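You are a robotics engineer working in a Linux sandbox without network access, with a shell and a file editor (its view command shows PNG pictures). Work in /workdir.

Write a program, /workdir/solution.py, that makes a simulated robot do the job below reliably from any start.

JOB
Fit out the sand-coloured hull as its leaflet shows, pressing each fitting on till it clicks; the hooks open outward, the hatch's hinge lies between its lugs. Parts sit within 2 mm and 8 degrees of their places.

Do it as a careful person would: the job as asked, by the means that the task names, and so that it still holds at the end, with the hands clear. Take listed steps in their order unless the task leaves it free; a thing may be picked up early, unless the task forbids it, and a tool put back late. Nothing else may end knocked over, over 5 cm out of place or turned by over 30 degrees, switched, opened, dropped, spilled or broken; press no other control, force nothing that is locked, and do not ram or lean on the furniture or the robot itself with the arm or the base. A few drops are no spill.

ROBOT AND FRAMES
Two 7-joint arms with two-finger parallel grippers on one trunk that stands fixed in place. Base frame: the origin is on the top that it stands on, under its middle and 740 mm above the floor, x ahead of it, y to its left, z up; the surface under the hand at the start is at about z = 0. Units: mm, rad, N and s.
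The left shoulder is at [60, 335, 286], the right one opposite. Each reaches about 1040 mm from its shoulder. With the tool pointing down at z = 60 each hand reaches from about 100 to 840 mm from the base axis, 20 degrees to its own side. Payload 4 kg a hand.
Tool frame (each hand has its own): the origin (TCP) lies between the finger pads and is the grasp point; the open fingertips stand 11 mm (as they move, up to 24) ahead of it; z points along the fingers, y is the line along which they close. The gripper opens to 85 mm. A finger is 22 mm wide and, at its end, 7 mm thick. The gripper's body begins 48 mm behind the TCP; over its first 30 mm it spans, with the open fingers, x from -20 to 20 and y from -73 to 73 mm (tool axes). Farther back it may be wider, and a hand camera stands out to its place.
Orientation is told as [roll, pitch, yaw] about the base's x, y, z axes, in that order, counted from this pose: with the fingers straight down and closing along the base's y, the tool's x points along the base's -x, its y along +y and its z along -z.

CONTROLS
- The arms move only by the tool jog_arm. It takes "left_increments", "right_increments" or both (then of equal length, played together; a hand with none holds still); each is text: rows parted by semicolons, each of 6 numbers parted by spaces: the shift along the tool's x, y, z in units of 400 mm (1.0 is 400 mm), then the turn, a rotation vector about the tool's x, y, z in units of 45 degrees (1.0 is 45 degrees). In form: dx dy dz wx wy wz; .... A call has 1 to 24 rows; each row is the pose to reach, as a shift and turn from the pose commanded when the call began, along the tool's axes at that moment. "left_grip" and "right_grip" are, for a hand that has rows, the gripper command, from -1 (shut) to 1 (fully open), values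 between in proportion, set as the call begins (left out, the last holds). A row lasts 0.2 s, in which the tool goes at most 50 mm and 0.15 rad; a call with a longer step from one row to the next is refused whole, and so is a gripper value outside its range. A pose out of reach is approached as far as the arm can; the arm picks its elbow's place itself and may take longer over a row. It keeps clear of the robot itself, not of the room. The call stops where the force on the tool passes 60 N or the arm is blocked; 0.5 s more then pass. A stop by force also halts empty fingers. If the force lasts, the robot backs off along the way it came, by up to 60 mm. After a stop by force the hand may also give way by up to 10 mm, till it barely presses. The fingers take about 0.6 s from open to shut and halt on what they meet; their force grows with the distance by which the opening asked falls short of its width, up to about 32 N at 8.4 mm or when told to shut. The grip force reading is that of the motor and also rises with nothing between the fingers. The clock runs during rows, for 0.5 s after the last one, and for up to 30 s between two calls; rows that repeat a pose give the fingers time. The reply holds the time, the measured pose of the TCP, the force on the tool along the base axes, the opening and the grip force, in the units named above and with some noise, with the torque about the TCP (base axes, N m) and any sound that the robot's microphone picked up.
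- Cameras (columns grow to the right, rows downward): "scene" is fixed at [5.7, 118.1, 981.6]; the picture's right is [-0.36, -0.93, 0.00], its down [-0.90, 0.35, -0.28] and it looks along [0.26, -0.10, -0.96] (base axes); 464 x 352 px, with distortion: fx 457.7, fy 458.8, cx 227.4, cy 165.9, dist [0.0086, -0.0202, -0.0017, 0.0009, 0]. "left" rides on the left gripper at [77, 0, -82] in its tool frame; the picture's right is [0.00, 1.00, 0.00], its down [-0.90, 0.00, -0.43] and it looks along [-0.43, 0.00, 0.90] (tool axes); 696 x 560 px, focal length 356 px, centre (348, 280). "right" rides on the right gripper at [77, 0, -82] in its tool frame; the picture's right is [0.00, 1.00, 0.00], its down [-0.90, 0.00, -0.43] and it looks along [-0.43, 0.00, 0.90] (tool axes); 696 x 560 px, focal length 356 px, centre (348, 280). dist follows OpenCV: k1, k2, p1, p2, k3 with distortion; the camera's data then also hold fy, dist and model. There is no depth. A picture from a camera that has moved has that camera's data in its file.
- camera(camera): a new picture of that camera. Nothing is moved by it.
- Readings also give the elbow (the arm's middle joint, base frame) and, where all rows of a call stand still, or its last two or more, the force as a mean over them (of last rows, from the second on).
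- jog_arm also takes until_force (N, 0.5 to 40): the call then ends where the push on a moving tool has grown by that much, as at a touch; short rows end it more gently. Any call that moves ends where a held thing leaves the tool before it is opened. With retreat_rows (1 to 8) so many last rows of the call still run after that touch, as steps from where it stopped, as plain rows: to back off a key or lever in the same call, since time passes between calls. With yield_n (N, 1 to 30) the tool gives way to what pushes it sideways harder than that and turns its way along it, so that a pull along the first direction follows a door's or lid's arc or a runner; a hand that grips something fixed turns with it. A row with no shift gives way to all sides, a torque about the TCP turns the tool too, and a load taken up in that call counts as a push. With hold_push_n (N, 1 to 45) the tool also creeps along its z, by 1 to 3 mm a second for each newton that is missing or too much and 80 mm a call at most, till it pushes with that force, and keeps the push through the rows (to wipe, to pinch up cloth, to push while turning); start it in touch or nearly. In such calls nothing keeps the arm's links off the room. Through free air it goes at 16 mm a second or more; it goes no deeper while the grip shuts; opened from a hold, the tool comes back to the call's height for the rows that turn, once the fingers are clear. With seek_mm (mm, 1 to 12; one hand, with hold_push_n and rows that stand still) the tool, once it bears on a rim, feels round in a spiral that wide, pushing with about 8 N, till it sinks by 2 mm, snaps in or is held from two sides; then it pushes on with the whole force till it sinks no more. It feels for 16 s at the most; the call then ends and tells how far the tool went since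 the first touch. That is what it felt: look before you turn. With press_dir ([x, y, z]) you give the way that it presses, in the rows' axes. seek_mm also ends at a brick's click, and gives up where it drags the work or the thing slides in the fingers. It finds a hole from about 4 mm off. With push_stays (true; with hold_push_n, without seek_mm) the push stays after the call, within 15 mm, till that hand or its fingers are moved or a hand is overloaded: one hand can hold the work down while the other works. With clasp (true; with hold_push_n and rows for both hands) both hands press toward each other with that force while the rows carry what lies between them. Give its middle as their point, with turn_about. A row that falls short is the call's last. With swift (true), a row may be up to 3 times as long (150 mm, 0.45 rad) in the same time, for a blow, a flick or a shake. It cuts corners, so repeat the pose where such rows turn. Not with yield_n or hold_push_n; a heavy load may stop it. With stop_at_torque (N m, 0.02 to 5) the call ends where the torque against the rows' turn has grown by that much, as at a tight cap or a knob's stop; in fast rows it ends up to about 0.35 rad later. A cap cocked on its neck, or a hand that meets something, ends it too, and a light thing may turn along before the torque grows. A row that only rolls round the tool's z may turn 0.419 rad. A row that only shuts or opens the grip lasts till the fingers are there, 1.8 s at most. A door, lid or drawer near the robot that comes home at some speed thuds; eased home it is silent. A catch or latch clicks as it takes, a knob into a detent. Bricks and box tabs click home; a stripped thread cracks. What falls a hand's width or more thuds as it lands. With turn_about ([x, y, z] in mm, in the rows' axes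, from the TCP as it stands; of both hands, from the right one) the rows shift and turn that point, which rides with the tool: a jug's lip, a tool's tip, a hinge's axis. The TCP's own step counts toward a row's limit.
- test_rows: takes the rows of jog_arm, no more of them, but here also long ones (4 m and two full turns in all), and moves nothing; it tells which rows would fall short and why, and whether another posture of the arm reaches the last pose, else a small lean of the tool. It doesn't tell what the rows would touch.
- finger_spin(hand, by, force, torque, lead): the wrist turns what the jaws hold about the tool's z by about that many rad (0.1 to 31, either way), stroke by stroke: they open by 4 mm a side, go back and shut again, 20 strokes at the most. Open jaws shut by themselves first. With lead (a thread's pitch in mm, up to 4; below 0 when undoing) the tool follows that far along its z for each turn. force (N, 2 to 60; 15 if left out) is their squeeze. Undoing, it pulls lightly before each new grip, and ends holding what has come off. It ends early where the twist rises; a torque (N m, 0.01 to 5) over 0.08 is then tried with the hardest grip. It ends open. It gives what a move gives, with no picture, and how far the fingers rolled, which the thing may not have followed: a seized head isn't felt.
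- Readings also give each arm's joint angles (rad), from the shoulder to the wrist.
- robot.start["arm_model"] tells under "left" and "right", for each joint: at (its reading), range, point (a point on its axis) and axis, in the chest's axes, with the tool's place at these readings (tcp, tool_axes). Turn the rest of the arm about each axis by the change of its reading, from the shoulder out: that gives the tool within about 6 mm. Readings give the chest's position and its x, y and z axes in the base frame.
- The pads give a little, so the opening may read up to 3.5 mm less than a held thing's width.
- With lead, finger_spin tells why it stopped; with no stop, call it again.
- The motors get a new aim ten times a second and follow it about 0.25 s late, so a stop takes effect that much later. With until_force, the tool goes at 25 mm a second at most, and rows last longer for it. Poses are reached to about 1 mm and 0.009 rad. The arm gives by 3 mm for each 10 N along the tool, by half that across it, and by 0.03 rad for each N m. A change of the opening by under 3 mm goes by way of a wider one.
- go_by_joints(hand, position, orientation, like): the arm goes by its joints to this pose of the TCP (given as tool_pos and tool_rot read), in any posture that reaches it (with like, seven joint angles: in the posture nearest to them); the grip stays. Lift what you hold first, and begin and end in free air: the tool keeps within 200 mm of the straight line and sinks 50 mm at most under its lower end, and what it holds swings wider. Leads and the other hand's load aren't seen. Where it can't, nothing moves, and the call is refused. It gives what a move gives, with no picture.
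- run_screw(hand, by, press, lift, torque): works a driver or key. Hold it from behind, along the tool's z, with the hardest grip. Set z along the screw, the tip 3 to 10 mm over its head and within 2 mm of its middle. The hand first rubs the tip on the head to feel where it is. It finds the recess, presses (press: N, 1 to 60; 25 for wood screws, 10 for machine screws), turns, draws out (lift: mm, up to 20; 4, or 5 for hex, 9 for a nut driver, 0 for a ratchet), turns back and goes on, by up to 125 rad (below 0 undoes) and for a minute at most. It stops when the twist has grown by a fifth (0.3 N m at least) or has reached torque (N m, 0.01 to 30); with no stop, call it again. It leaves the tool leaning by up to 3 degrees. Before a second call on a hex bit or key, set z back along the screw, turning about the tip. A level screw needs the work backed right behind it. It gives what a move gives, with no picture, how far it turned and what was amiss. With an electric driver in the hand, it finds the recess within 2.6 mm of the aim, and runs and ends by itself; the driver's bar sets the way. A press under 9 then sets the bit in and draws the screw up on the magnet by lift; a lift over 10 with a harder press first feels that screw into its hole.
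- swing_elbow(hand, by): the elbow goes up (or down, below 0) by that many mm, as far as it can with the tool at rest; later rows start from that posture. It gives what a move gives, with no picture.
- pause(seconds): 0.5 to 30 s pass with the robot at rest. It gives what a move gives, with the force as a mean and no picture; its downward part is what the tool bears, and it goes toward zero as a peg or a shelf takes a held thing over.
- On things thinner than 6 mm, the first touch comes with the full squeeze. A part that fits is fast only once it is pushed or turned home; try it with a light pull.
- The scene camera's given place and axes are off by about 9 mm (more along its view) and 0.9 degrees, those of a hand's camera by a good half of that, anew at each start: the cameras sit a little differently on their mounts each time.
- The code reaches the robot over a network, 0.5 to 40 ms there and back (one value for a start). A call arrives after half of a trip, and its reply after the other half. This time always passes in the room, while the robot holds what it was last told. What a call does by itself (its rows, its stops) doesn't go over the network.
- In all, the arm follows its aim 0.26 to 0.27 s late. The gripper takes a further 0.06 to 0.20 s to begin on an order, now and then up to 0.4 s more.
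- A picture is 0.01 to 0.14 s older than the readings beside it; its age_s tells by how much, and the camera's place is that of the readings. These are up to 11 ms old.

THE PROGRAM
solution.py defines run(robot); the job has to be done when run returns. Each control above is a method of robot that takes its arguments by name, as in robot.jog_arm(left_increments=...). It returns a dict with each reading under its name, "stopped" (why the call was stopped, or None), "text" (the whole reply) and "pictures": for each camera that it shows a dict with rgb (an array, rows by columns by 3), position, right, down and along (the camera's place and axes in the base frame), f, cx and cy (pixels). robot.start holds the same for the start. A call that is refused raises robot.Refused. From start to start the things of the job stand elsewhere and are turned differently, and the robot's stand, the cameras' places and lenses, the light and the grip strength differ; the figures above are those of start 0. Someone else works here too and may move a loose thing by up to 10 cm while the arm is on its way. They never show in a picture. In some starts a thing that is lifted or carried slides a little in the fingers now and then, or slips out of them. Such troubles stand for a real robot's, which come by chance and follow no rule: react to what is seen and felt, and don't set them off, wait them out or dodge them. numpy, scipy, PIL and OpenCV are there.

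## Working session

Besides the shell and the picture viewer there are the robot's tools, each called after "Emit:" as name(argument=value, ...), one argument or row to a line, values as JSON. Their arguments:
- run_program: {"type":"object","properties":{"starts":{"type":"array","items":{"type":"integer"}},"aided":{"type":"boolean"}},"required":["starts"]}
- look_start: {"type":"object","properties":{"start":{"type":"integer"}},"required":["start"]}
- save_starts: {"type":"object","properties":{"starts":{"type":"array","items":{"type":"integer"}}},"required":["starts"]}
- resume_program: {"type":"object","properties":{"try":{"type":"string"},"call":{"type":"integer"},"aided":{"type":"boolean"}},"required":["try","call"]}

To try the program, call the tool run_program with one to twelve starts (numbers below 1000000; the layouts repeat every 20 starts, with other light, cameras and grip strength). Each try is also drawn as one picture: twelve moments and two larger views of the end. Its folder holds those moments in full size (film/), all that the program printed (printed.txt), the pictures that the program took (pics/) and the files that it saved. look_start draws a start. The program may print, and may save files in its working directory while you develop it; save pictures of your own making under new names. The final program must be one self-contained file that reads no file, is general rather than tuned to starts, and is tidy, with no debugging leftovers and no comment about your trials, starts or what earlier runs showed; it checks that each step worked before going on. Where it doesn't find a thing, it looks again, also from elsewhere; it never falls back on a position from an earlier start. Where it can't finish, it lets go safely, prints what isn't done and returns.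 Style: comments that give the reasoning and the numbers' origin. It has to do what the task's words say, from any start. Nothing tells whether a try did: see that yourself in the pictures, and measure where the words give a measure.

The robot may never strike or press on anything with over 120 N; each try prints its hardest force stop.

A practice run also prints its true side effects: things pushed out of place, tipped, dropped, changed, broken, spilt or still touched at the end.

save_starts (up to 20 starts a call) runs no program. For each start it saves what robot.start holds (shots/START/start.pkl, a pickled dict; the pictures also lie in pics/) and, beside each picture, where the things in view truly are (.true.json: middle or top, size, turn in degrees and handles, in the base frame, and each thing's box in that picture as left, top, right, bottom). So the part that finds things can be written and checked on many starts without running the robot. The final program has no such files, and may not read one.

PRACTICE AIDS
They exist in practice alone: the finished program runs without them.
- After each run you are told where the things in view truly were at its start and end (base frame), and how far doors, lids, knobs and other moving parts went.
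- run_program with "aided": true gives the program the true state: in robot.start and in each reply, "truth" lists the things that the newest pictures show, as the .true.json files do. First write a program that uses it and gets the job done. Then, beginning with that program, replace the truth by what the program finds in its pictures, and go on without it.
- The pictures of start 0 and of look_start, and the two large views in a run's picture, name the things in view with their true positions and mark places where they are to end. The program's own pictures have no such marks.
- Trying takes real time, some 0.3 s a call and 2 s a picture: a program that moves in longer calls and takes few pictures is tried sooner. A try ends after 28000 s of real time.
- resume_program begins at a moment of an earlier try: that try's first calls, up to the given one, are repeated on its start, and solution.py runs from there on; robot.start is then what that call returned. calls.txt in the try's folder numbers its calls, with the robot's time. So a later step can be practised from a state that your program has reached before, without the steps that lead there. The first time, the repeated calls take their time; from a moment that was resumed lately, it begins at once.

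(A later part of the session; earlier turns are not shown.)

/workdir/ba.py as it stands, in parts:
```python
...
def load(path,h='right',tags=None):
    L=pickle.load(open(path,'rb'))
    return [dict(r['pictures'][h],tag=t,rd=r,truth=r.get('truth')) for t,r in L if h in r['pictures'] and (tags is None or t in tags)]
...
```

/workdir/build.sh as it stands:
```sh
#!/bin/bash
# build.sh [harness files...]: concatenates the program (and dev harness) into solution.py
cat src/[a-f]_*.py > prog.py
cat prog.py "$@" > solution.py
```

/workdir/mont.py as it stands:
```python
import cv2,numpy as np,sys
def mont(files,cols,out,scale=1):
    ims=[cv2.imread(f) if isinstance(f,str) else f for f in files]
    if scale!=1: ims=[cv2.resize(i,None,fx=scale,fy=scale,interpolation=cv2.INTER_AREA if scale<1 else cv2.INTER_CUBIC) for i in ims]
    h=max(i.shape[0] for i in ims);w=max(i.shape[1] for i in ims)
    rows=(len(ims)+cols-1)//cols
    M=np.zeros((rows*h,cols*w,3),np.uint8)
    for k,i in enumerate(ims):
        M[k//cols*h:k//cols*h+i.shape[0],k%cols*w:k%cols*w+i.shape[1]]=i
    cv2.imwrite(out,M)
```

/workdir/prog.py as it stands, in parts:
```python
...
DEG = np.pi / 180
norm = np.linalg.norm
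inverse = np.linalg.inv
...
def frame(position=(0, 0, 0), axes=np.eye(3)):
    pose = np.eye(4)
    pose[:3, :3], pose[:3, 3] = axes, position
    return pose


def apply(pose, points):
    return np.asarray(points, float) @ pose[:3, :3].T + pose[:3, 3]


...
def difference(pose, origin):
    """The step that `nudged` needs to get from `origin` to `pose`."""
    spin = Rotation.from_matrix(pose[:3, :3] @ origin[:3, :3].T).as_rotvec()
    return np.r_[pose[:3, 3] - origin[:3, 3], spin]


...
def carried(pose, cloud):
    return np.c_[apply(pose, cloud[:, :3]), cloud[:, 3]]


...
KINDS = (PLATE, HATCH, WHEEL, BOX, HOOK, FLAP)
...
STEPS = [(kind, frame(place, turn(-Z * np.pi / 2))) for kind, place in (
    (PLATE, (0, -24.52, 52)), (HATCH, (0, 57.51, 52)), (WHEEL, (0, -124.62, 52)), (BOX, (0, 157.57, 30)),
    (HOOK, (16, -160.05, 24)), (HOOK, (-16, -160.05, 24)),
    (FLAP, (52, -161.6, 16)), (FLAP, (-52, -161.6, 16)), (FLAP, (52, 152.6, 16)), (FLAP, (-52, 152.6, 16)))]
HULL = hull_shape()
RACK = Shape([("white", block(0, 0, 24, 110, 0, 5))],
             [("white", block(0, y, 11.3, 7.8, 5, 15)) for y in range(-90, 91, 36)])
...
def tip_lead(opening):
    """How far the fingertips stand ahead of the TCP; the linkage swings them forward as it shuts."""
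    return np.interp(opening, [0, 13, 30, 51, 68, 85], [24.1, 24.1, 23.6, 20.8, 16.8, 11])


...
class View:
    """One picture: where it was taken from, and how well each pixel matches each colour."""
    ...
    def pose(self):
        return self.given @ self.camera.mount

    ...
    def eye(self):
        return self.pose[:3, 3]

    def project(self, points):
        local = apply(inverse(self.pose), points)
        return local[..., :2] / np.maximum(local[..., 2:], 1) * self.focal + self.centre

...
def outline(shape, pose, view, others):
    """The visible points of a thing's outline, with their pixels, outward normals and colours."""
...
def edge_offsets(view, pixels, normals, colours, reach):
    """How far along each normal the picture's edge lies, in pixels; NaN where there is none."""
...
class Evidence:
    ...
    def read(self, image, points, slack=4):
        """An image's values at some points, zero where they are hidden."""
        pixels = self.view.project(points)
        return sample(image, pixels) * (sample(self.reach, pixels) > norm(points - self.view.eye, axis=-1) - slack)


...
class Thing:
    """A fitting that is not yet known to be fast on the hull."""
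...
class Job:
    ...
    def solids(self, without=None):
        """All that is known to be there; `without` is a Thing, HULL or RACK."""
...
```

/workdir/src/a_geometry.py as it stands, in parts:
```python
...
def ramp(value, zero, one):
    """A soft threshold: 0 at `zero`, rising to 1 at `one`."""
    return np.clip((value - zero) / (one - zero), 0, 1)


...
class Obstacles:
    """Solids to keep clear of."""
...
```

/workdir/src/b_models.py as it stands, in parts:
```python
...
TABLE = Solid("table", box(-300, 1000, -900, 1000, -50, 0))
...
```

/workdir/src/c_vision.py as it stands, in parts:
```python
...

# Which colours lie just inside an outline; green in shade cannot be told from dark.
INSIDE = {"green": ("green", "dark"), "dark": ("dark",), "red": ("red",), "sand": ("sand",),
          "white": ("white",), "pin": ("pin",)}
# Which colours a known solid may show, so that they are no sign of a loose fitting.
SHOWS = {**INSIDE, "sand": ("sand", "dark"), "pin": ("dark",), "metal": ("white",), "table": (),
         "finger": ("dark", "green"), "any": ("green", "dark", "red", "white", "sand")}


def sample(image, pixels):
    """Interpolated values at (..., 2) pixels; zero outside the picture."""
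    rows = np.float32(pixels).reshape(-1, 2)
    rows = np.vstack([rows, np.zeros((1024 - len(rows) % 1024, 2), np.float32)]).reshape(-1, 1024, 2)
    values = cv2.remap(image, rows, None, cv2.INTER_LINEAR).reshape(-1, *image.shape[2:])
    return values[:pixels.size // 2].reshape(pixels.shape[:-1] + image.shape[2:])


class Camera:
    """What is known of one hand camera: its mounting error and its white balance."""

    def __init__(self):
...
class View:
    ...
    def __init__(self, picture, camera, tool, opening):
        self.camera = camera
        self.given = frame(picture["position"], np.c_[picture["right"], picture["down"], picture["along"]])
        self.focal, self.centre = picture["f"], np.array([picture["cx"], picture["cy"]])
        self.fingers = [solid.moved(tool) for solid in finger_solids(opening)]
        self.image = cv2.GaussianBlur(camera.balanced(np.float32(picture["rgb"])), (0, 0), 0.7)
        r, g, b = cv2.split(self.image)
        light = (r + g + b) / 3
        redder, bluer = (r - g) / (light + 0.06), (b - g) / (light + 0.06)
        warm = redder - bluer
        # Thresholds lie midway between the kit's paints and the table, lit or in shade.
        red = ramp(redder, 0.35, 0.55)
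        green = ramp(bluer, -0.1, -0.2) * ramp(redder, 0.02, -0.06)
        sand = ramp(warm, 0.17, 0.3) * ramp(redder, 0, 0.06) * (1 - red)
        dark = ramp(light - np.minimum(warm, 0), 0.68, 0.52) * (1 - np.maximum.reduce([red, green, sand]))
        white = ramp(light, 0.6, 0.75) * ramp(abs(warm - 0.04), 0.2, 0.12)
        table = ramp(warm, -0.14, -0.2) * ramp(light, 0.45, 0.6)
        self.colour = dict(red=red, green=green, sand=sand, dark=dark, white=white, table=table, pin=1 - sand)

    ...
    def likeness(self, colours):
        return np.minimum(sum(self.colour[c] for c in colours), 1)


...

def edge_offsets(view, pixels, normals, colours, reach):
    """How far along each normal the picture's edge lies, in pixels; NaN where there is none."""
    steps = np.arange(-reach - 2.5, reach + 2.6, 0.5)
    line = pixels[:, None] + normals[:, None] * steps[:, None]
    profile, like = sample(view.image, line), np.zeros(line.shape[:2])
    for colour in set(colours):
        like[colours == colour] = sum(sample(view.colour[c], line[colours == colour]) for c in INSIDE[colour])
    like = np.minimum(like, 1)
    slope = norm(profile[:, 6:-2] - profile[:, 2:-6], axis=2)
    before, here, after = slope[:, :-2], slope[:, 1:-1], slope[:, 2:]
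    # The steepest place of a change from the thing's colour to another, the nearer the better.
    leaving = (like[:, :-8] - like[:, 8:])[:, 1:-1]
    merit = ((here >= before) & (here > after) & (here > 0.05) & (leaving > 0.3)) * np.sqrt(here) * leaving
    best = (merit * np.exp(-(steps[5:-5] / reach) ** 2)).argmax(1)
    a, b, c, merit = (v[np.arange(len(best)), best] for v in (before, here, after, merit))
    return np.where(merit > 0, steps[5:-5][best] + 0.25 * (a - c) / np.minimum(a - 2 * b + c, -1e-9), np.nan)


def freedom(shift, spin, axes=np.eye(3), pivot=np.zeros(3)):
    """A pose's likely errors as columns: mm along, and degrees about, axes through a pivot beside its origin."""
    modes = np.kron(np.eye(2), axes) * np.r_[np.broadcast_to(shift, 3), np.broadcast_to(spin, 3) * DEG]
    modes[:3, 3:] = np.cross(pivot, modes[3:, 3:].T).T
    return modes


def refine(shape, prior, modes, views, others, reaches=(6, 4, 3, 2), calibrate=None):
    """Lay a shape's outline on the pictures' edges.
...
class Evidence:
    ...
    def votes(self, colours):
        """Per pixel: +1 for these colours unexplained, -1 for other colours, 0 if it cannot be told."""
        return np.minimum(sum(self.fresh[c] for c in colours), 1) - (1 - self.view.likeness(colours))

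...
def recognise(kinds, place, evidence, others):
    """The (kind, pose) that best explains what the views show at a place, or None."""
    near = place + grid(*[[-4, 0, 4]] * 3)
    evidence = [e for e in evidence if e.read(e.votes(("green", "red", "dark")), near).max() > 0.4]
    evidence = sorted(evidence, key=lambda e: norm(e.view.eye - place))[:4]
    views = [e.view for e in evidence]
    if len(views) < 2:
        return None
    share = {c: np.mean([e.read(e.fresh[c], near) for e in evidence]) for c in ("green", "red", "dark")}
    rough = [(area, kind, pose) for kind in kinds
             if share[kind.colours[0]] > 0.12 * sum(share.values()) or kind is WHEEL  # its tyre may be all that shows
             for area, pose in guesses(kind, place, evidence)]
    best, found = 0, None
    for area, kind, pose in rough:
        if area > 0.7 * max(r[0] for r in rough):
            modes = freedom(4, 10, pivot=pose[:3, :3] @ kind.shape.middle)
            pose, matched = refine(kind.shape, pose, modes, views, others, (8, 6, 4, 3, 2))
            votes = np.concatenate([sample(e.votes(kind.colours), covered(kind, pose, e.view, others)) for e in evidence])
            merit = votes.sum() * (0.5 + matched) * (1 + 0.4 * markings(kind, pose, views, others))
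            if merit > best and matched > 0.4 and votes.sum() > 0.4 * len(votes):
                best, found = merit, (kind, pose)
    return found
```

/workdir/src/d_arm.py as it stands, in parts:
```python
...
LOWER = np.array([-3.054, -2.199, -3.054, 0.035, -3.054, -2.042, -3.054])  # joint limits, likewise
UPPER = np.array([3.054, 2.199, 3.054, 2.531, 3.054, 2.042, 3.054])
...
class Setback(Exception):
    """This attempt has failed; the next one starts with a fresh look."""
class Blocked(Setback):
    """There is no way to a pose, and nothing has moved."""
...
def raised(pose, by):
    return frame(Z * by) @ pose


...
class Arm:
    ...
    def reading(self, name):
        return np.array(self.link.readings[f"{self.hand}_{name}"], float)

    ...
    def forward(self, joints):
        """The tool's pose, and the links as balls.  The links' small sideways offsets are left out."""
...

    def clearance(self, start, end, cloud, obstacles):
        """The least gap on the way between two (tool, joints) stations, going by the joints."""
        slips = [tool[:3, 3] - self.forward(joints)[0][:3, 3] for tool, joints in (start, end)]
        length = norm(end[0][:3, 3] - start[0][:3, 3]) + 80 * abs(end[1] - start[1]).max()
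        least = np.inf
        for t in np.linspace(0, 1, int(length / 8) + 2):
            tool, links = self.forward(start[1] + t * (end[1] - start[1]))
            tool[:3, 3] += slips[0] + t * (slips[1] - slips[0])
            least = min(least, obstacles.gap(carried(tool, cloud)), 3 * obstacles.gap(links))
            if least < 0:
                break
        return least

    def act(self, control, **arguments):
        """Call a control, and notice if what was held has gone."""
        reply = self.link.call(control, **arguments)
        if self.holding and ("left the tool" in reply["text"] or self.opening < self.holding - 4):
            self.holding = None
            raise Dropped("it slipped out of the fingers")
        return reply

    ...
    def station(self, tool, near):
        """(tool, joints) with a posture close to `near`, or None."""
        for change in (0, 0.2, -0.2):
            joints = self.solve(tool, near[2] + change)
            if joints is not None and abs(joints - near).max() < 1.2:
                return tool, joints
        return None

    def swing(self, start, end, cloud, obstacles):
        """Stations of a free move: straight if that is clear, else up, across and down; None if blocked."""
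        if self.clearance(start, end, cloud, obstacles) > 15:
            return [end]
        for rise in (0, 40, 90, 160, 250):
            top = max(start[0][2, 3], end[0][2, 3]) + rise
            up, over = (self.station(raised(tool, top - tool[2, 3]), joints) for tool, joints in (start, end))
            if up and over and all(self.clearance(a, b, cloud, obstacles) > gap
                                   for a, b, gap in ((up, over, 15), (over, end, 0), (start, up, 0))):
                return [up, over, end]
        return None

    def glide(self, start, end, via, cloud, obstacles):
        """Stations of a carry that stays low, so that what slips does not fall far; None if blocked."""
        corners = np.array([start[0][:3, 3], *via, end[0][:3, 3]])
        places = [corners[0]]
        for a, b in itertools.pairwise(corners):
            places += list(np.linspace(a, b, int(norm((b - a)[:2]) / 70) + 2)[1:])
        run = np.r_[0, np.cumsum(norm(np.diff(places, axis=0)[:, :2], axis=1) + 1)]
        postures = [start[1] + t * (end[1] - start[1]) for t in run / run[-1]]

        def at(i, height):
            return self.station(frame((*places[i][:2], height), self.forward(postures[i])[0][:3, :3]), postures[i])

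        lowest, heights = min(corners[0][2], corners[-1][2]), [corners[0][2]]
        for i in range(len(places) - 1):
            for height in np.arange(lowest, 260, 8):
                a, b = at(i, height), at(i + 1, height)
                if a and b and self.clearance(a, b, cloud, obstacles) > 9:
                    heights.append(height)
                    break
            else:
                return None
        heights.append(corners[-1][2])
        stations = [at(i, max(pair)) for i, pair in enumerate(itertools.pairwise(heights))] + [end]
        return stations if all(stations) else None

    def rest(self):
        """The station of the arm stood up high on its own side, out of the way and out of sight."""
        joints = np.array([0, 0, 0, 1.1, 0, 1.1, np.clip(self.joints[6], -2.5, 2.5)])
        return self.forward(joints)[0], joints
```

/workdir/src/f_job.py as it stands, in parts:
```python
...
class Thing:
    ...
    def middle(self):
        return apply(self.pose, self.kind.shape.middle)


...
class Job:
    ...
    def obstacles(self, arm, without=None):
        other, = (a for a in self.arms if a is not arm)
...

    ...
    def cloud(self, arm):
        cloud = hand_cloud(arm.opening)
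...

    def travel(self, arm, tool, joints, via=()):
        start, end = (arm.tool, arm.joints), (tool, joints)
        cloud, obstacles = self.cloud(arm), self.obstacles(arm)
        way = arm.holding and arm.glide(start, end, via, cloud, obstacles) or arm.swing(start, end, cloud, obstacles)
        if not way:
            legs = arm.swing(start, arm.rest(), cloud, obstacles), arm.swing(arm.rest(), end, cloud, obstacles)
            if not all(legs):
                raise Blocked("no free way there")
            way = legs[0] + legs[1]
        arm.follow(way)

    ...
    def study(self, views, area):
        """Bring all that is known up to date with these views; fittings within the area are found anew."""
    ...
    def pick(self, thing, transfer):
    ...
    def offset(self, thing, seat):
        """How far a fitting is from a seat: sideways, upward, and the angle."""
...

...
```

```bash
cd /workdir/src && python3 - <<'E'
s=open('d_arm.py').read()
a=s.index('    def clearance(');b=s.index('    def act(')
s=s[:a]+'''    def clear(self, stations, cloud, obstacles, margin, tight_ends=True):
        """Whether the way through some (tool, joints) stations, going by the joints, keeps a margin."""
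        samples, run = [], [0]
        for (a, qa), (b, qb) in itertools.pairwise(stations):
            slips = a[:3, 3] - self.forward(qa)[0][:3, 3], b[:3, 3] - self.forward(qb)[0][:3, 3]
            length = norm(b[:3, 3] - a[:3, 3]) + 80 * abs(qb - qa).max()
            for t in np.linspace(0, 1, int(length / 8) + 2):
                samples.append((run[-1] + t * length, qa + t * (qb - qa), slips[0] + t * (slips[1] - slips[0])))
            run.append(run[-1] + length)

        def gap(joints, slip):
            tool, links = self.forward(joints)
            return min(obstacles.gap(carried(frame(slip) @ tool, cloud)), obstacles.gap(links) + 8)

        # Near its ends the way may be as tight as the ends themselves are.
        first, last = (gap(*samples[i][1:]) - 1 if tight_ends else margin for i in (0, -1))
        return all(gap(joints, slip) > min(margin, first + 0.2 * max(s - 35, 0), last + 0.2 * max(run[-1] - s - 35, 0))
                   for s, joints, slip in samples[::4] + samples)

'''+s[b:]
a=s.index('    def swing(');b=s.index('    def glide(')
s=s[:a]+'''    def swing(self, start, end, cloud, obstacles):
        """Stations of a free move: straight, or up, across and down, or round about; None if blocked."""
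        def ways():
            yield [end]
            for rise in (0, 40, 90, 160, 250):
                top = max(start[0][2, 3], end[0][2, 3]) + rise
                yield [self.station(raised(tool, top - tool[2, 3]), joints) for tool, joints in (start, end)] + [end]
            random = np.random.default_rng(0)
            ups = [self.station(raised(tool, max(150 - tool[2, 3], 0)), joints) or (tool, joints) for tool, joints in (start, end)]
            for spread in np.linspace(0.1, 0.5, 80):
                joints = ups[0][1] + random.uniform(0.2, 0.8) * (ups[1][1] - ups[0][1]) + random.normal(0, spread, 7)
                joints = np.clip(joints, LOWER + 0.2, UPPER - 0.2)
                yield [ups[0], (self.forward(joints)[0], joints), ups[1], end]

        return next((way for way in ways() if all(way) and self.clear([start, *way], cloud, obstacles, 15)), None)

'''+s[b:]
s=s.replace("if a and b and self.clearance(a, b, cloud, obstacles) > 9:","if a and b and self.clear([a, b], cloud, obstacles, 9, tight_ends=False):")
s=s.replace("np.array([0, 0, 0, 1.1, 0, 1.1, np.clip","np.array([0.12, 0, 0, 1.1, 0, 1.1, np.clip")
open('d_arm.py','w').write(s)
s=open('f_job.py').read()
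s=s.replace('''        if not way:
            legs = arm.swing(start, arm.rest(), cloud, obstacles), arm.swing(arm.rest(), end, cloud, obstacles)
            if not all(legs):
                raise Blocked("no free way there")
            way = legs[0] + legs[1]
''','''        if not way:
            raise Blocked("no free way there")
''')
open('f_job.py','w').write(s)
E
cd .. && ./build.sh && cat > t3.py <<'E'
import pickle,time,json
from prog import *
class Fake:
    Refused=KeyError
    def __init__(s,st): s.start=st
np.set_printoptions(suppress=True,precision=2,linewidth=170)
for n in range(20):
    st=pickle.load(open(f'shots/{n}/start.pkl','rb'));J=Job(Fake(st));t=time.time()
    T=json.load(open(f'shots/{n}/pics/000_right.true.json'))['things'];H=[x for x in T if 'sand' in x['name']][0]['centre'];J.hull=frame((*H[:2],0))
    o=[]
    for a in J.arms[::-1]:
        ob=J.obstacles(a);w=a.swing((a.tool,a.joints),a.rest(),J.cloud(a),ob);o.append(w and [s[0][:3,3].round() for s in w[:-1]])
        J.link.readings[a.hand+'_joint angles']=a.rest()[1];J.link.readings[a.hand+'_tool_pos']=a.rest()[0][:3,3]
    print(n,o,round(time.time()-t,1))
E
python3 t3.py
cat > harness.py <<'E'


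# ======================= dev harness (not part of the final program) =======================
import pickle, time, traceback
np.set_printoptions(suppress=True, precision=2, linewidth=200)
LOG = open('trace.txt', 'w')
PICS = open('views.pkl', 'wb')
G = dict(n=0, truth={}, job=None, t0=time.time(), views=0, last=None)
def say(*a):
    print('[%d]' % G['n'], *a, file=LOG, flush=True)
def dump(*rec):
    pickle.dump(rec, PICS); PICS.flush()
def show(T):
    return '%s z%s x%s' % (T[:3, 3].round(1), T[:3, 2].round(2), T[:3, 0].round(2))
class Spy:
    def __init__(s, r): s.r = r; s.start = r.start; s.Refused = r.Refused; s.f = open('replies.txt', 'w')
    def __getattr__(s, k):
        def f(**a):
            try: r = getattr(s.r, k)(**a)
            except s.Refused as e:
                say('!! refused', k, e, a); raise
            G['n'] += 1
            s.f.write('#%d %s %s\n%s\n' % (G['n'], k, str(a)[:300], r['text'].split('truth')[0])); s.f.flush()
            if k == 'camera': G['last'] = r.get('truth')
            else:
                for l in r['text'].split('truth')[0].split('\n'):
                    if l and (not l.startswith(('left_', 'right_', 'left j', 'right j', 'time', 'chest', 'hardest', 'stops so', 'head'))): say('   >>', k, l[:200])
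            return r
        return f
def wrap(cls, name, before=None, after=None):
    f = getattr(cls, name) if not isinstance(cls, dict) else cls[name]
    def g(*a, **k):
        if before: before(*a, **k)
        t = time.time()
        try: r = f(*a, **k)
        except Setback as e:
            if name in ('attempt', 'work'): say('XX', name, type(e).__name__, e)
            raise
        if after: after(r, time.time() - t, *a, **k)
        return r
    if isinstance(cls, dict): cls[name] = g
    else: setattr(cls, name, g)
_vinit = View.__init__
def vinit(s, picture, camera, tool, opening):
    _vinit(s, picture, camera, tool, opening)
    s.id = G['views']; G['views'] += 1; s.truth = G['last']; s.call = G['n']
    dump('view', s.id, G['n'], dict(picture), [a.hand for a in G['job'].arms if a.camera is camera][0], tool, opening, s.truth)
View.__init__ = vinit
def state(j):
    return dict(hull=j.hull, rack=j.rack, loose=[(t.kind.name, t.pose) for t in j.loose], fitted=list(j.fitted),
                mounts={a.hand: a.camera.mount for a in j.arms}, carrying=j.carrying and (j.carrying[0].name, j.carrying[1]))
TRUE_MID = {'hatch cover': [-5, 0, 5.5]}
def err(kind, pose, truth):
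    c = apply(pose, TRUE_MID.get(kind.name, kind.shape.middle))
    T = [t for t in truth or [] if kind.name in t['name']]
    if not T: return 'no truth'
    t = min(T, key=lambda t: norm(t['centre'] - c))
    return 'err %s yaw %.0f/%.0f tilt %.0f/%s' % ((c - t['centre']).round(1), np.arctan2(pose[1, 0], pose[0, 0]) / DEG, t['yaw'], np.arccos(np.clip(pose[2, 2], -1, 1)) / DEG, t['tilt'])
def b_study(j, views, area):
    dump('study', [v.id for v in views], area, state(j)); G['old'] = list(j.loose)
def a_study(r, dt, j, views, area):
    truth = [t for v in views for t in v.truth or []][::-1]
    say('study', [v.id for v in views], '%.1fs' % dt, 'hull', j.hull[:3, 3].round(2), '%.2f' % (np.arctan2(j.hull[1, 0], j.hull[0, 0]) / DEG), 'rack', j.rack is not None and j.rack[:2, 3].round(1), 'n', len(j.loose))
    for t in j.loose:
        if t not in G['old']: say('    +', t.kind.name, t.middle.round(1), err(t.kind, t.pose, truth))
    dump('studied', [v.id for v in views], state(j))
wrap(Job, 'study', b_study, a_study)
wrap(Job, 'calibrate', lambda j, arm: dump('calibrate', G['views'], state(j)), lambda r, dt, j, arm: (say('calibrated', arm.hand, difference(arm.camera.mount, np.eye(4)) * [1, 1, 1, 1e3, 1e3, 1e3], show(j.hull)), dump('calibrated', G['views'], state(j))))
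wrap(Job, 'attempt', lambda j, kind, seat: say('== attempt', kind.name, seat[:3, 3], 'setbacks', j.setbacks, 't', j.link.readings['time_s']), lambda r, dt, *a: say('   ->', r))
wrap(Job, 'work')
def a_plan(r, dt, kind, pose, *a):
    if r is None: return say('plan: none %.1fs' % dt)
    t0, t1 = r.pick.pose @ r.grasp, r.place.pose @ r.grasp
    say('plan %.1fs' % dt, r.arm.hand, 'seat' if r.seat else 'DOWN ' + show(r.place.pose), 'w', r.width, 'tip', apply(r.grasp, Z * tip_lead(r.width)).round(1), 'tilt %.0f/%.0f' % (np.arccos(-t0[2, 2].clip(-1, 1)) / DEG, np.arccos(-t1[2, 2].clip(-1, 1)) / DEG),
        'cam', t1[:3, 0].round(1), 'spare', r.pick.spare, r.place.spare, 'cost %.2f %.2f' % (r.pick.cost, r.place.cost), 'q3', r.pick.joints[2].round(2), r.place.joints[2].round(2))
wrap(globals(), 'plan', None, a_plan)
def b_measure(j, arm): G['held'] = j.carrying[1]; G['hull'] = j.hull; dump('measure', G['views'], state(j))
def a_measure(r, dt, j, arm):
    k, h = j.carrying
    say('   measure', G['views'] - 1, 'w %.1f' % arm.opening, difference(h, G['held']) * [1, 1, 1, 57, 57, 57], err(k, arm.tool @ h, G['last']), 'hull', (difference(j.hull, G['hull']) * 1)[:2])
wrap(Job, 'measure', b_measure, a_measure)
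def a_push(r, dt, arm, d, f, **k):
    j = G['job']
    say('   push', f, k, 'foot', j.carrying and apply(inverse(j.hull), (arm.tool @ j.carrying[1])[:3, 3]).round(2), 'F', arm.reading('ft_force'))
wrap(Arm, 'push', None, a_push)
wrap(Job, 'sits', lambda j, t, seat, views: dump('sits', [v.id for v in views], t.kind.name, seat, state(j)), lambda r, dt, j, t, seat, views: say('   sits', r, t.kind.name, np.array(j.offset(t, seat)) * [1, 1, 57], err(t.kind, t.pose, [x for v in views for x in v.truth or []])))
wrap(Job, 'press', lambda j, t: say('   PRESS', t.kind.name))
wrap(Job, 'search', lambda j, k: say('   SEARCH', k.name, j.last_seen))
_jinit = Job.__init__
def jinit(s, robot): _jinit(s, robot); G['job'] = s
Job.__init__ = jinit
_run = run
def run(robot):
    try: _run(Spy(robot))
    except Exception:
        say(traceback.format_exc()); print(traceback.format_exc()[-600:])
    say('END real %.0f sim %s' % (time.time() - G['t0'], G['job'].link.readings['time_s']), G['job'].link.sounds)
E
cat > only_survey.py <<'E'
def fit(j, n): raise Setback('survey only')
Job.fit = fit
E
./build.sh harness.py only_survey.py
```

```text
0 [[], []] 0.1
1 [[], []] 0.1
2 [[], []] 0.1
3 [[array([376.,  -9., 347.]), array([501., -78., 312.]), array([ 587., -267.,  667.])], []] 0.1
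4 [[], None] 0.2
5 [[], [array([273., 370., 339.]), array([422., 301., 406.]), array([587., 267., 667.])]] 0.1
6 [[], []] 0.0
7 [[], [array([297., 351., 302.]), array([508., 273., 577.]), array([587., 267., 667.])]] 0.0
8 [[], [array([396., 372., 300.]), array([562., 276., 571.]), array([587., 267., 667.])]] 0.1
9 [[], []] 0.0
10 [[], []] 0.0
11 [[array([374.,  44., 271.]), array([ 558., -124.,  457.]), array([ 587., -267.,  667.])], [array([398., 370., 335.]), array([437., 292., 464.]), array([587., 267., 667.])]] 0.1
12 [[], [array([279., 366., 346.]), array([425., 294., 411.]), array([587., 267., 667.])]] 0.1
13 [[], []] 0.1
14 [[], [array([303., 346., 357.]), array([498., 274., 599.]), array([587., 267., 667.])]] 0.1
15 [[], [array([291., 356., 302.]), array([372., 210., 501.]), array([587., 267., 667.])]] 0.1
16 [[], [array([204., 316., 340.]), array([435., 310., 600.]), array([587., 267., 667.])]] 0.1
17 [[], []] 0.1
18 [[], [array([205., 315., 311.]), array([438., 306., 589.]), array([587., 267., 667.])]] 0.1
19 [[], [array([397., 372., 298.]), array([483., 338., 384.]), array([587., 267., 667.])]] 0.1
```

Emit:
run_program(
  starts=[0],
  aided=true,
)

```text
start 0: the program ran to its end; ended at 108 s after 45 calls; force stops 0; side effects: none; picture: runs/016_start0/film.png
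truly, at the start (base frame, mm): large mud flap middle [277.0, 317.0, 27.0], turned -85.0 degrees; large mud flap middle [280.0, 281.0, 27.0], turned -85.0 degrees; large mud flap middle [283.0, 246.0, 27.0], turned -85.0 degrees; large mud flap middle [286.0, 210.0, 27.0], turned -85.0 degrees; large tow hook middle [290.0, 170.0, 26.0], turned -85.0 degrees; large tow hook middle [293.0, 134.0, 26.0], turned -85.0 degrees; large spare wheel middle [163.0, -157.0, 7.0], turned 144.0 degrees; large armour plate middle [206.0, 228.0, 5.0], turned -176.0 degrees; large hatch cover middle [274.0, -117.0, 6.0], turned 142.0 degrees; large stowage box middle [179.0, 56.0, 11.0], turned -175.0 degrees; large sand-coloured hull middle [415.0, 65.0, 36.0], turned -90.0 degrees; fittings rack middle [285.0, 228.0, 8.0], turned -85.0 degrees; leaflet middle [606.0, 59.0, 133.0], turned -91.0 degrees; road wheel middle [409.0, -268.0, 10.0], turned -90.0 degrees; road wheel middle [337.0, -268.0, 10.0], turned -90.0 degrees; toothed drive wheel middle [481.0, -268.0, 10.0], turned -90.0 degrees
truly, at the end (base frame, mm): large mud flap middle [277.0, 317.0, 27.0], turned -85.0 degrees; large mud flap middle [280.0, 281.0, 27.0], turned -85.0 degrees; large mud flap middle [283.0, 246.0, 27.0], turned -85.0 degrees; large mud flap middle [286.0, 210.0, 27.0], turned -85.0 degrees; large tow hook middle [290.0, 170.0, 26.0], turned -85.0 degrees; large tow hook middle [293.0, 134.0, 26.0], turned -85.0 degrees; large spare wheel middle [163.0, -157.0, 7.0], turned 144.0 degrees; large armour plate middle [206.0, 228.0, 5.0], turned -176.0 degrees; large hatch cover middle [274.0, -117.0, 6.0], turned 142.0 degrees; large stowage box middle [179.0, 56.0, 11.0], turned -175.0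 degrees
Stopped: survey only.
Not fitted: armour plate, hatch cover, spare wheel, stowage box, tow hook, tow hook, mud flap, mud flap, mud flap, mud flap.
```

```bash
cd /workdir && cat runs/016_start0/trace.txt; cat > dev.py <<'E'
import pickle,time,json,sys,glob
from prog import *
import prog
from mont import mont
np.set_printoptions(suppress=True,precision=2,linewidth=190)
KN={k.name:k for k in KINDS}
def records(run):
    f=open(glob.glob(f'runs/{run}*/views.pkl')[0],'rb');R=[]
    while True:
        try: R.append(pickle.load(f))
        except Exception: return R
class Fake:
    Refused=KeyError
    def __init__(s,st): s.start=st
class Log:
    def __init__(s,run):
        s.R=records(run);s.V={r[1]:r for r in s.R if r[0]=='view'};s.cache={}
        s.job=Job(Fake(pickle.load(open('shots/0/start.pkl','rb'))));s.arm={a.hand:a for a in s.job.arms}
        for a in s.job.arms:
            t,q=a.rest();s.job.link.readings[a.hand+'_joint angles']=q;s.job.link.readings[a.hand+'_tool_pos']=t[:3,3]
    def view(s,i):
        if i not in s.cache:
            _,_,call,pic,hand,tool,op,truth=s.V[i];v=View(pic,s.arm[hand].camera,tool,op);v.truth=truth;v.id=i;v.tool=tool;v.opening=op;v.rgb=pic['rgb'];v.hand=hand;s.cache[i]=v
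        return s.cache[i]
    def set(s,st):
        j=s.job;j.hull=st['hull'];j.rack=st['rack'];j.loose=[Thing(KN[n],p) for n,p in st['loose']];j.fitted={i:STEPS[i] for i in st['fitted']}
        for h,m in st['mounts'].items(): s.arm[h].camera.mount=m
        j.carrying=st['carrying'] and (KN[st['carrying'][0]],st['carrying'][1]);return j
    def of(s,tag): return [r for r in s.R if r[0]==tag]
def draw(view,items,job=None,scale=1,crop=None,reach=2):
    """items: (shape,pose,others)"""
    im=cv2.resize(view.rgb[:,:,::-1],None,fx=scale,fy=scale,interpolation=cv2.INTER_CUBIC)
    for shape,pose,others in items:
        P,u,n,c=outline(shape,pose,view,others)
        if not len(P): continue
        d=edge_offsets(view,u,n,c,reach)
        for p,e in zip((u+.5)*scale-.5,d): cv2.circle(im,tuple(np.int32(p*16)),8 if scale<2 else 14,(255,0,255) if np.isnan(e) else (0,255,0) if abs(e)<1 else (0,0,255),-1,shift=4)
    if crop is not None:
        c,r=crop;u=np.clip(view.project(np.array(c,float)),r,np.array([696,560])-r)*scale;r*=scale;x,y=np.int32(u)-int(r);im=im[max(y,0):y+int(2*r),max(x,0):x+int(2*r)].copy()
    cv2.putText(im,str(view.id),(4,16),0,.55,(0,255,255),1)
    return im
def world(j):
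    return [(HULL,j.hull,j.solids(HULL))]+([(RACK,j.rack,j.solids(RACK))] if j.rack is not None else [])+[(t.kind.shape,t.pose,j.solids(t)) for t in j.loose]
def classes(v):
    im=np.zeros((560,696,3),np.float32)
    for c,col in dict(red=(0,0,255),green=(0,200,0),sand=(0,200,255),dark=(200,0,200),white=(255,255,255),table=(160,100,0)).items(): im+=v.colour[c][...,None]*np.float32(col)
    return im.clip(0,255).astype(np.uint8)
E
python3 - <<'E'
from dev import *
L=Log('016');j=L.set(L.of('studied')[0][2])
mont([draw(L.view(i),world(j)) for i in range(2,16)],5,'v/a.png',0.55)
E
```

```text
[20] calibrated left [ 4.37 -2.4   2.26  3.07 -6.14 -9.51] [414.3  64.9   0. ] z[ 0. -0.  1.] x[ 1. -0. -0.]
[44] study [8, 9, 10, 11, 12, 13, 14, 15] 14.7s hull [414.2   64.65   0.02] 0.03 rack [283.7 228.1] n 11
[44]     + armour plate [205.5 228.5   5.6] err [-0.5  0.5  0.6] yaw 4/-176 tilt 2/0
[44]     + spare wheel [ 16.2 -95.2  66.4] err [-146.8   61.8   59.4] yaw -3/144 tilt 35/0
[44]     + hatch cover [ 272.9 -116.3    6.5] err [-1.1  0.7  0.5] yaw 142/142 tilt 8/0
[44]     + stowage box [177.8  56.9  11.1] err [-1.2  0.9  0.1] yaw 5/-175 tilt 5/0
[44]     + spare wheel [ 161.9 -155.8    8.3] err [-1.1  1.2  1.3] yaw 15/144 tilt 5/0
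[44]     + mud flap [285.4 210.   25.3] err [-0.6 -0.  -1.7] yaw 98/-85 tilt 3/0
[44]     + mud flap [283.2 246.7  25.1] err [ 0.2  0.7 -1.9] yaw 100/-85 tilt 2/0
[44]     + mud flap [280.  282.7  25.5] err [-0.   1.7 -1.5] yaw 99/-85 tilt 2/0
[44]     + mud flap [276.8 317.5  26.1] err [-0.2  0.5 -0.9] yaw 93/-85 tilt 2/0
[44]     + tow hook [289.  170.   26.5] err [-1.  -0.   0.5] yaw -85/-85 tilt 5/0
[44]     + tow hook [292.  134.3  26.4] err [-1.   0.3  0.4] yaw -85/-85 tilt 6/0
[44] XX work Setback survey only
[45] END real 160 sim 108.5 []
```

View /workdir/v/a.png

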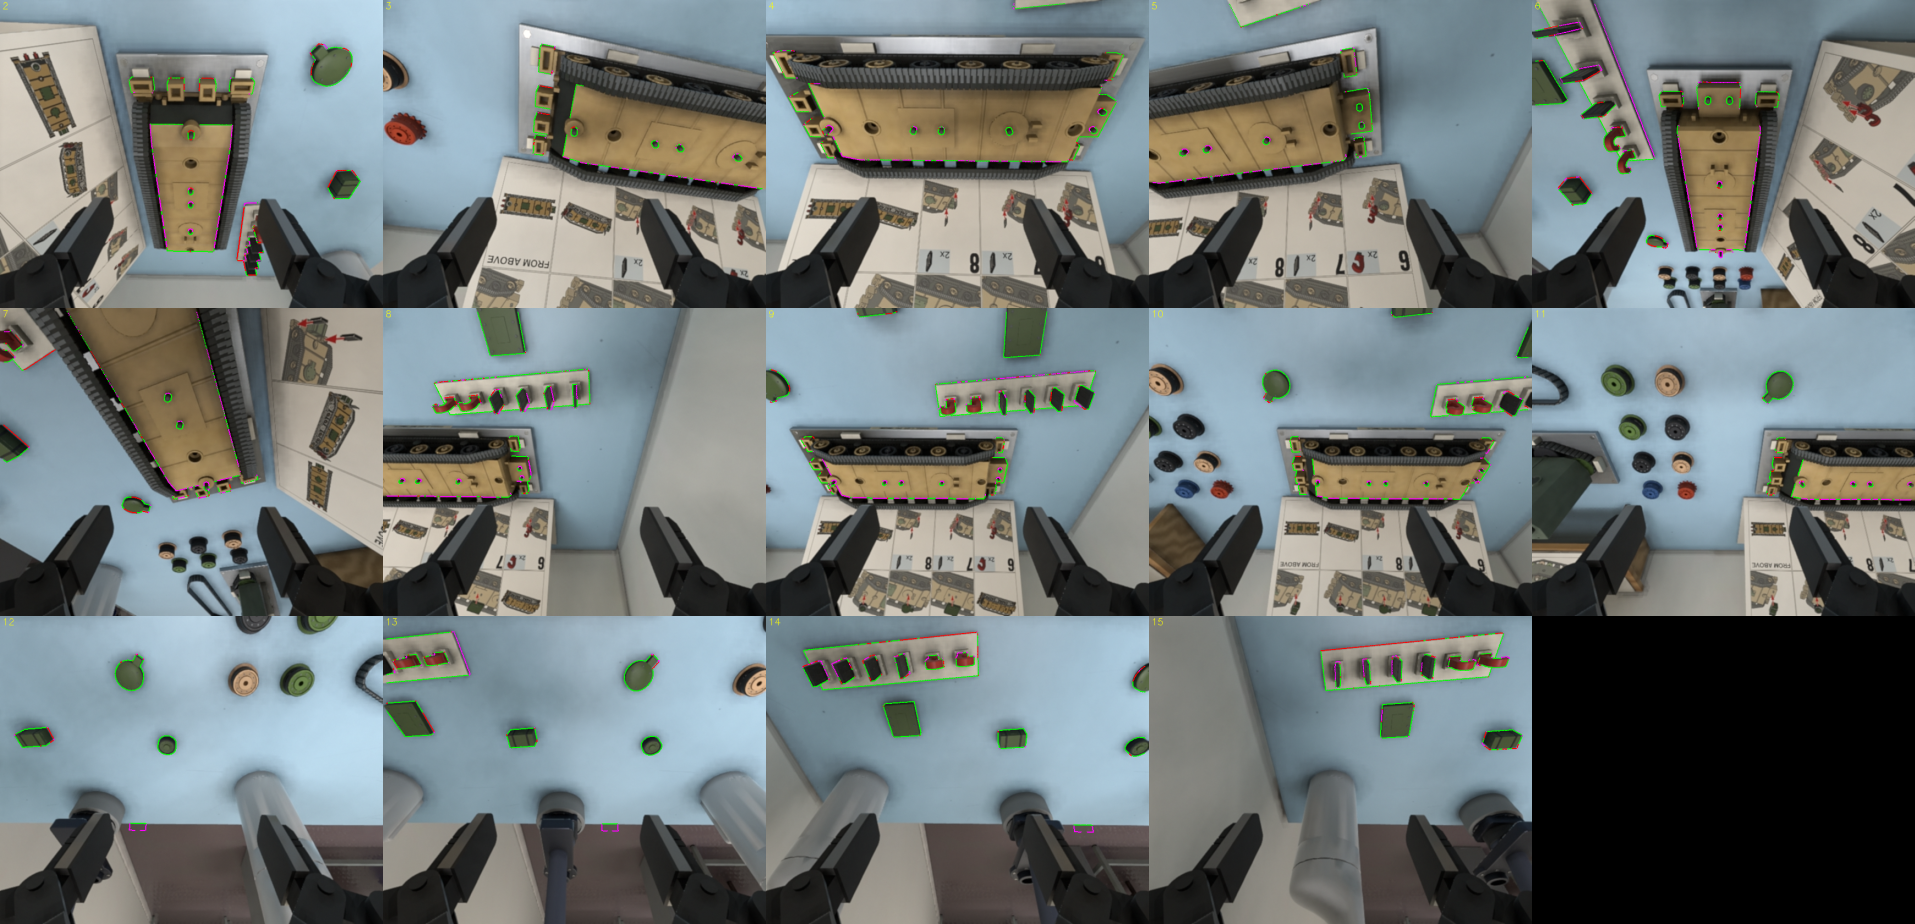

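```bash
cd /workdir && python3 - <<'E'
from dev import *
L=Log('016');j=L.set(L.of('studied')[0][2])
ims=[]
for i,c in ((2,[415,-60,50]),(6,[400,190,40]),(14,[285,240,20])):
    v=L.view(i);ims.append(draw(v,world(j),scale=3,crop=(c,105)))
for i,c in ((2,[415,-60,50]),(6,[400,190,40]),(14,[285,240,20])):
    v=L.view(i);v.rgb=classes(v)[:,:,::-1];ims.append(draw(v,[],scale=3,crop=(c,105)))
mont(ims,3,'v/a.png')
E
```

```text
(no output)
```

View /workdir/v/a.png

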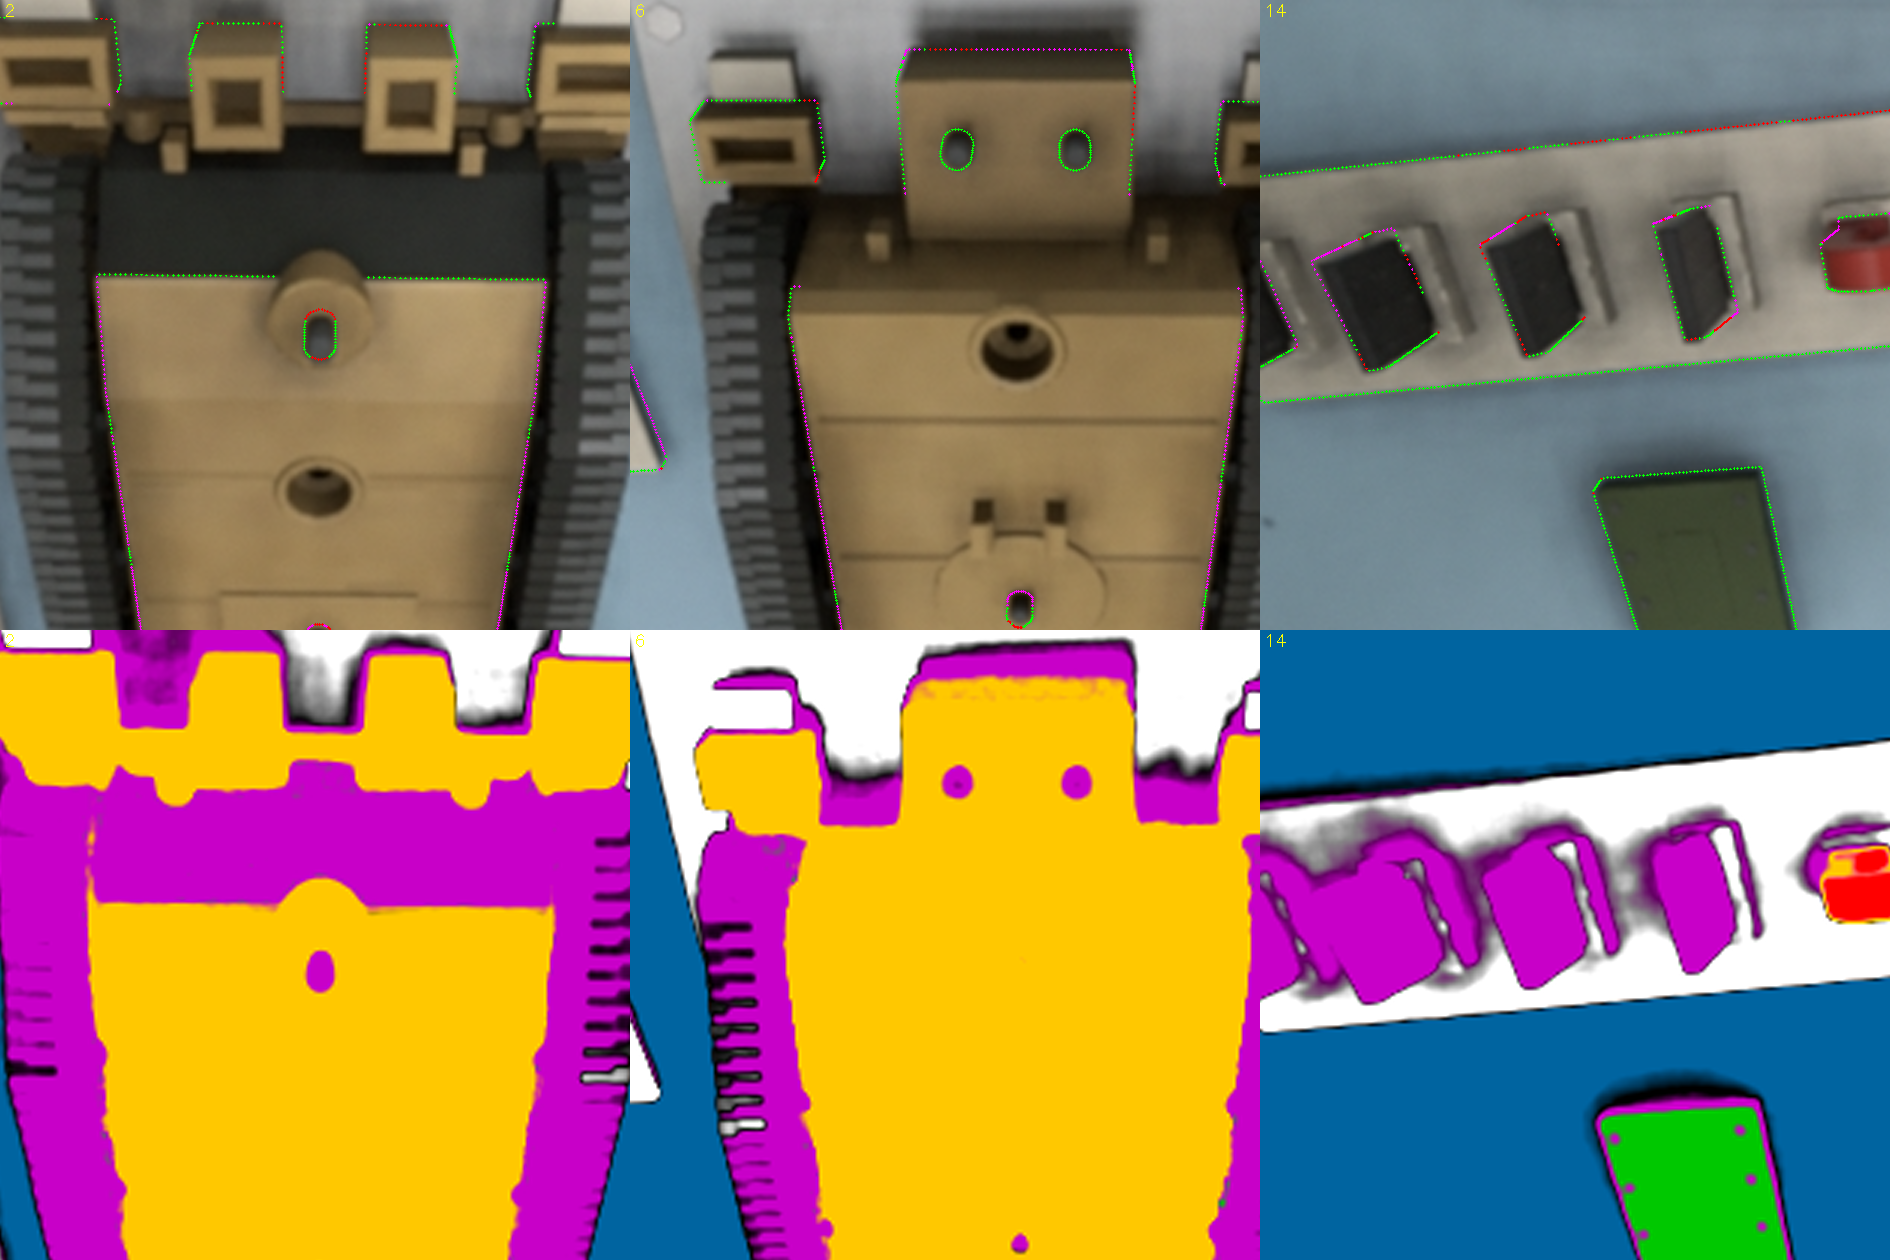

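```bash
cd /workdir/src && python3 - <<'E'
s=open('c_vision.py').read()
a=s.index('# Which colours lie just');b=s.index('def sample(')
s=s[:a]+'''# Which colours a known solid may show, so that they are no sign of a loose fitting.
SHOWS = {"green": ("green", "dark"), "dark": ("dark",), "red": ("red",), "sand": ("sand", "dark"), "pin": ("dark",),
         "white": ("white",), "metal": ("white",), "table": (), "finger": ("dark", "green"),
         "any": ("green", "dark", "red", "white", "sand")}


def contrast(colour, r, g, b):
    """A measure that falls by about one from a paint to what usually lies behind it."""
    if colour in ("green", "dark"):
        return -np.log(b + 0.05)
    if colour == "red":
        return (r - g) / (r + g + b + 0.2) * 3
    return (r - b) * (-3 if colour == "pin" else 3)


'''+s[b:]
a=s.index('def edge_offsets(');b=s.index('def freedom(')
s=s[:a]+'''def edge_offsets(view, pixels, normals, colours, reach):
    """How far along each normal the picture's edge lies, in pixels; NaN where there is none."""
    steps = np.arange(-reach - 2.5, reach + 2.6, 0.5)
    line = pixels[:, None] + normals[:, None] * steps[:, None]
    profile = sample(view.image, line)
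    leaving = np.zeros((len(line), len(steps) - 8))
    for colour in set(colours):
        these = colours == colour
        level = contrast(colour, *np.moveaxis(profile[these], 2, 0))
        inside = 1 if colour == "pin" else sample(view.likeness(SHOWS[colour]), line[these, :-8])
        leaving[these] = np.minimum(level[:, :-8] - level[:, 8:], 1) * np.sqrt(inside)
    slope = norm(profile[:, 6:-2] - profile[:, 2:-6], axis=2)
    before, here, after, leaving = slope[:, :-2], slope[:, 1:-1], slope[:, 2:], leaving[:, 1:-1]
    # The steepest place of a change from the thing's colour to another, the nearer the better.
    merit = ((here >= before) & (here > after) & (leaving > 0.2)) * np.sqrt(here) * leaving
    best = (merit * np.exp(-(steps[5:-5] / reach) ** 2)).argmax(1)
    a, b, c, merit = (v[np.arange(len(best)), best] for v in (before, here, after, merit))
    return np.where(merit > 0, steps[5:-5][best] + 0.25 * (a - c) / np.minimum(a - 2 * b + c, -1e-9), np.nan)


'''+s[b:]
s=s.replace("ramp(light - np.minimum(warm, 0), 0.68, 0.52)","ramp(light + abs(warm), 0.66, 0.5)").replace(", table=table, pin=1 - sand)",", table=table)")
s=s.replace("""            if merit > best and matched > 0.4 and votes.sum() > 0.4 * len(votes):
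""","""            rests = Obstacles(others + [TABLE]).gap(carried(pose, kind.cloud)) < 5
            if merit > best and rests and matched > 0.4 and votes.sum() > 0.4 * len(votes):
""")
open('c_vision.py','w').write(s)
E
cd .. && ./build.sh && python3 - <<'E'
from dev import *
L=Log('016');j=L.set(L.of('studied')[0][2]);cam=L.arm['left'].camera
V=[L.view(i) for i in range(2,8)]
for vs in (V,V+[L.view(i) for i in range(8,12)]):
    cam.mount=np.eye(4)
    j.hull,m=refine(HULL,frame([417,67,0]),freedom((8,8,.5),(.1,.1,3)),vs,[],(20,14,9,6,4,3,2,2),cam)
    print(m,difference(cam.mount,np.eye(4))*[1,1,1,1e3,1e3,1e3],difference(j.hull,frame([415,65,0]))*[1,1,1,57,57,57])
    for v in vs:
        p,m=refine(HULL,j.hull,freedom(2,0),[v],[],(3,2));print('  ',v.id,round(m,2),difference(p,j.hull)[:3])
j.loose=[];t=time.time();j.study([L.view(i) for i in range(8,16)],j.bench);print(time.time()-t)
for t in j.loose: print(t.kind.name,t.middle,np.degrees(np.arccos(t.pose[2,2])))
ims=[]
for i,c in ((2,[415,-60,50]),(6,[400,190,40]),(14,[285,240,20]),(3,[415,-90,50]),(5,[415,190,40]),(7,[415,50,50])):
    v=L.view(i);ims.append(draw(v,world(j),scale=3,crop=(c,105)))
mont(ims,3,'v/a.png')
E
```

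```text
0.892667763759371 [ 4.41 -2.19  2.57  4.62 -6.32 -9.81] [-0.65 -0.2   0.02 -0.03  0.02 -0.01]
   2 0.91 [ 0.   -0.32  0.6 ]
   3 0.92 [-0.01 -0.   -0.03]
   4 0.91 [ 0.19  0.11 -0.16]
   5 0.93 [-0.15 -0.12  0.03]
   6 0.8 [0.04 0.03 0.14]
   7 0.79 [0.   0.1  0.14]
0.887462754985102 [ 4.17 -2.23  2.61  4.46 -5.32 -9.81] [-0.6  -0.22  0.   -0.03 -0.07  0.  ]
   2 0.91 [-0.   -0.28  0.61]
   3 0.91 [-0.03  0.   -0.01]
   4 0.91 [ 0.2   0.16 -0.17]
   5 0.92 [-0.05 -0.11 -0.12]
   6 0.8 [0.08 0.04 0.14]
   7 0.79 [-0.02  0.15  0.18]
   8 0.82 [-0.18  0.01  0.17]
   9 0.89 [-0.1   0.07  0.07]
   10 0.89 [-0.14 -0.25  0.02]
   11 0.85 [-1.39 -0.78  1.38]
45.768134117126465
armour plate [205.52 228.5    5.29] 1.7287002419853688
hatch cover [ 272.97 -116.29    6.1 ] 8.154015975570248
stowage box [177.56  56.32  10.99] 55.82061479443469
spare wheel [ 162.1  -155.88    8.31] 8.36478654928319
mud flap [282.59 246.49  24.95] 1.211226547859938
mud flap [285.1  209.82  25.14] 1.830825874623172
mud flap [279.82 282.72  25.1 ] 1.8568350804794873
mud flap [276.55 317.53  25.95] 1.3605941015990146
tow hook [289.08 170.01  26.21] 4.94562986567277
tow hook [292.03 134.28  26.19] 5.68244515984371
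```

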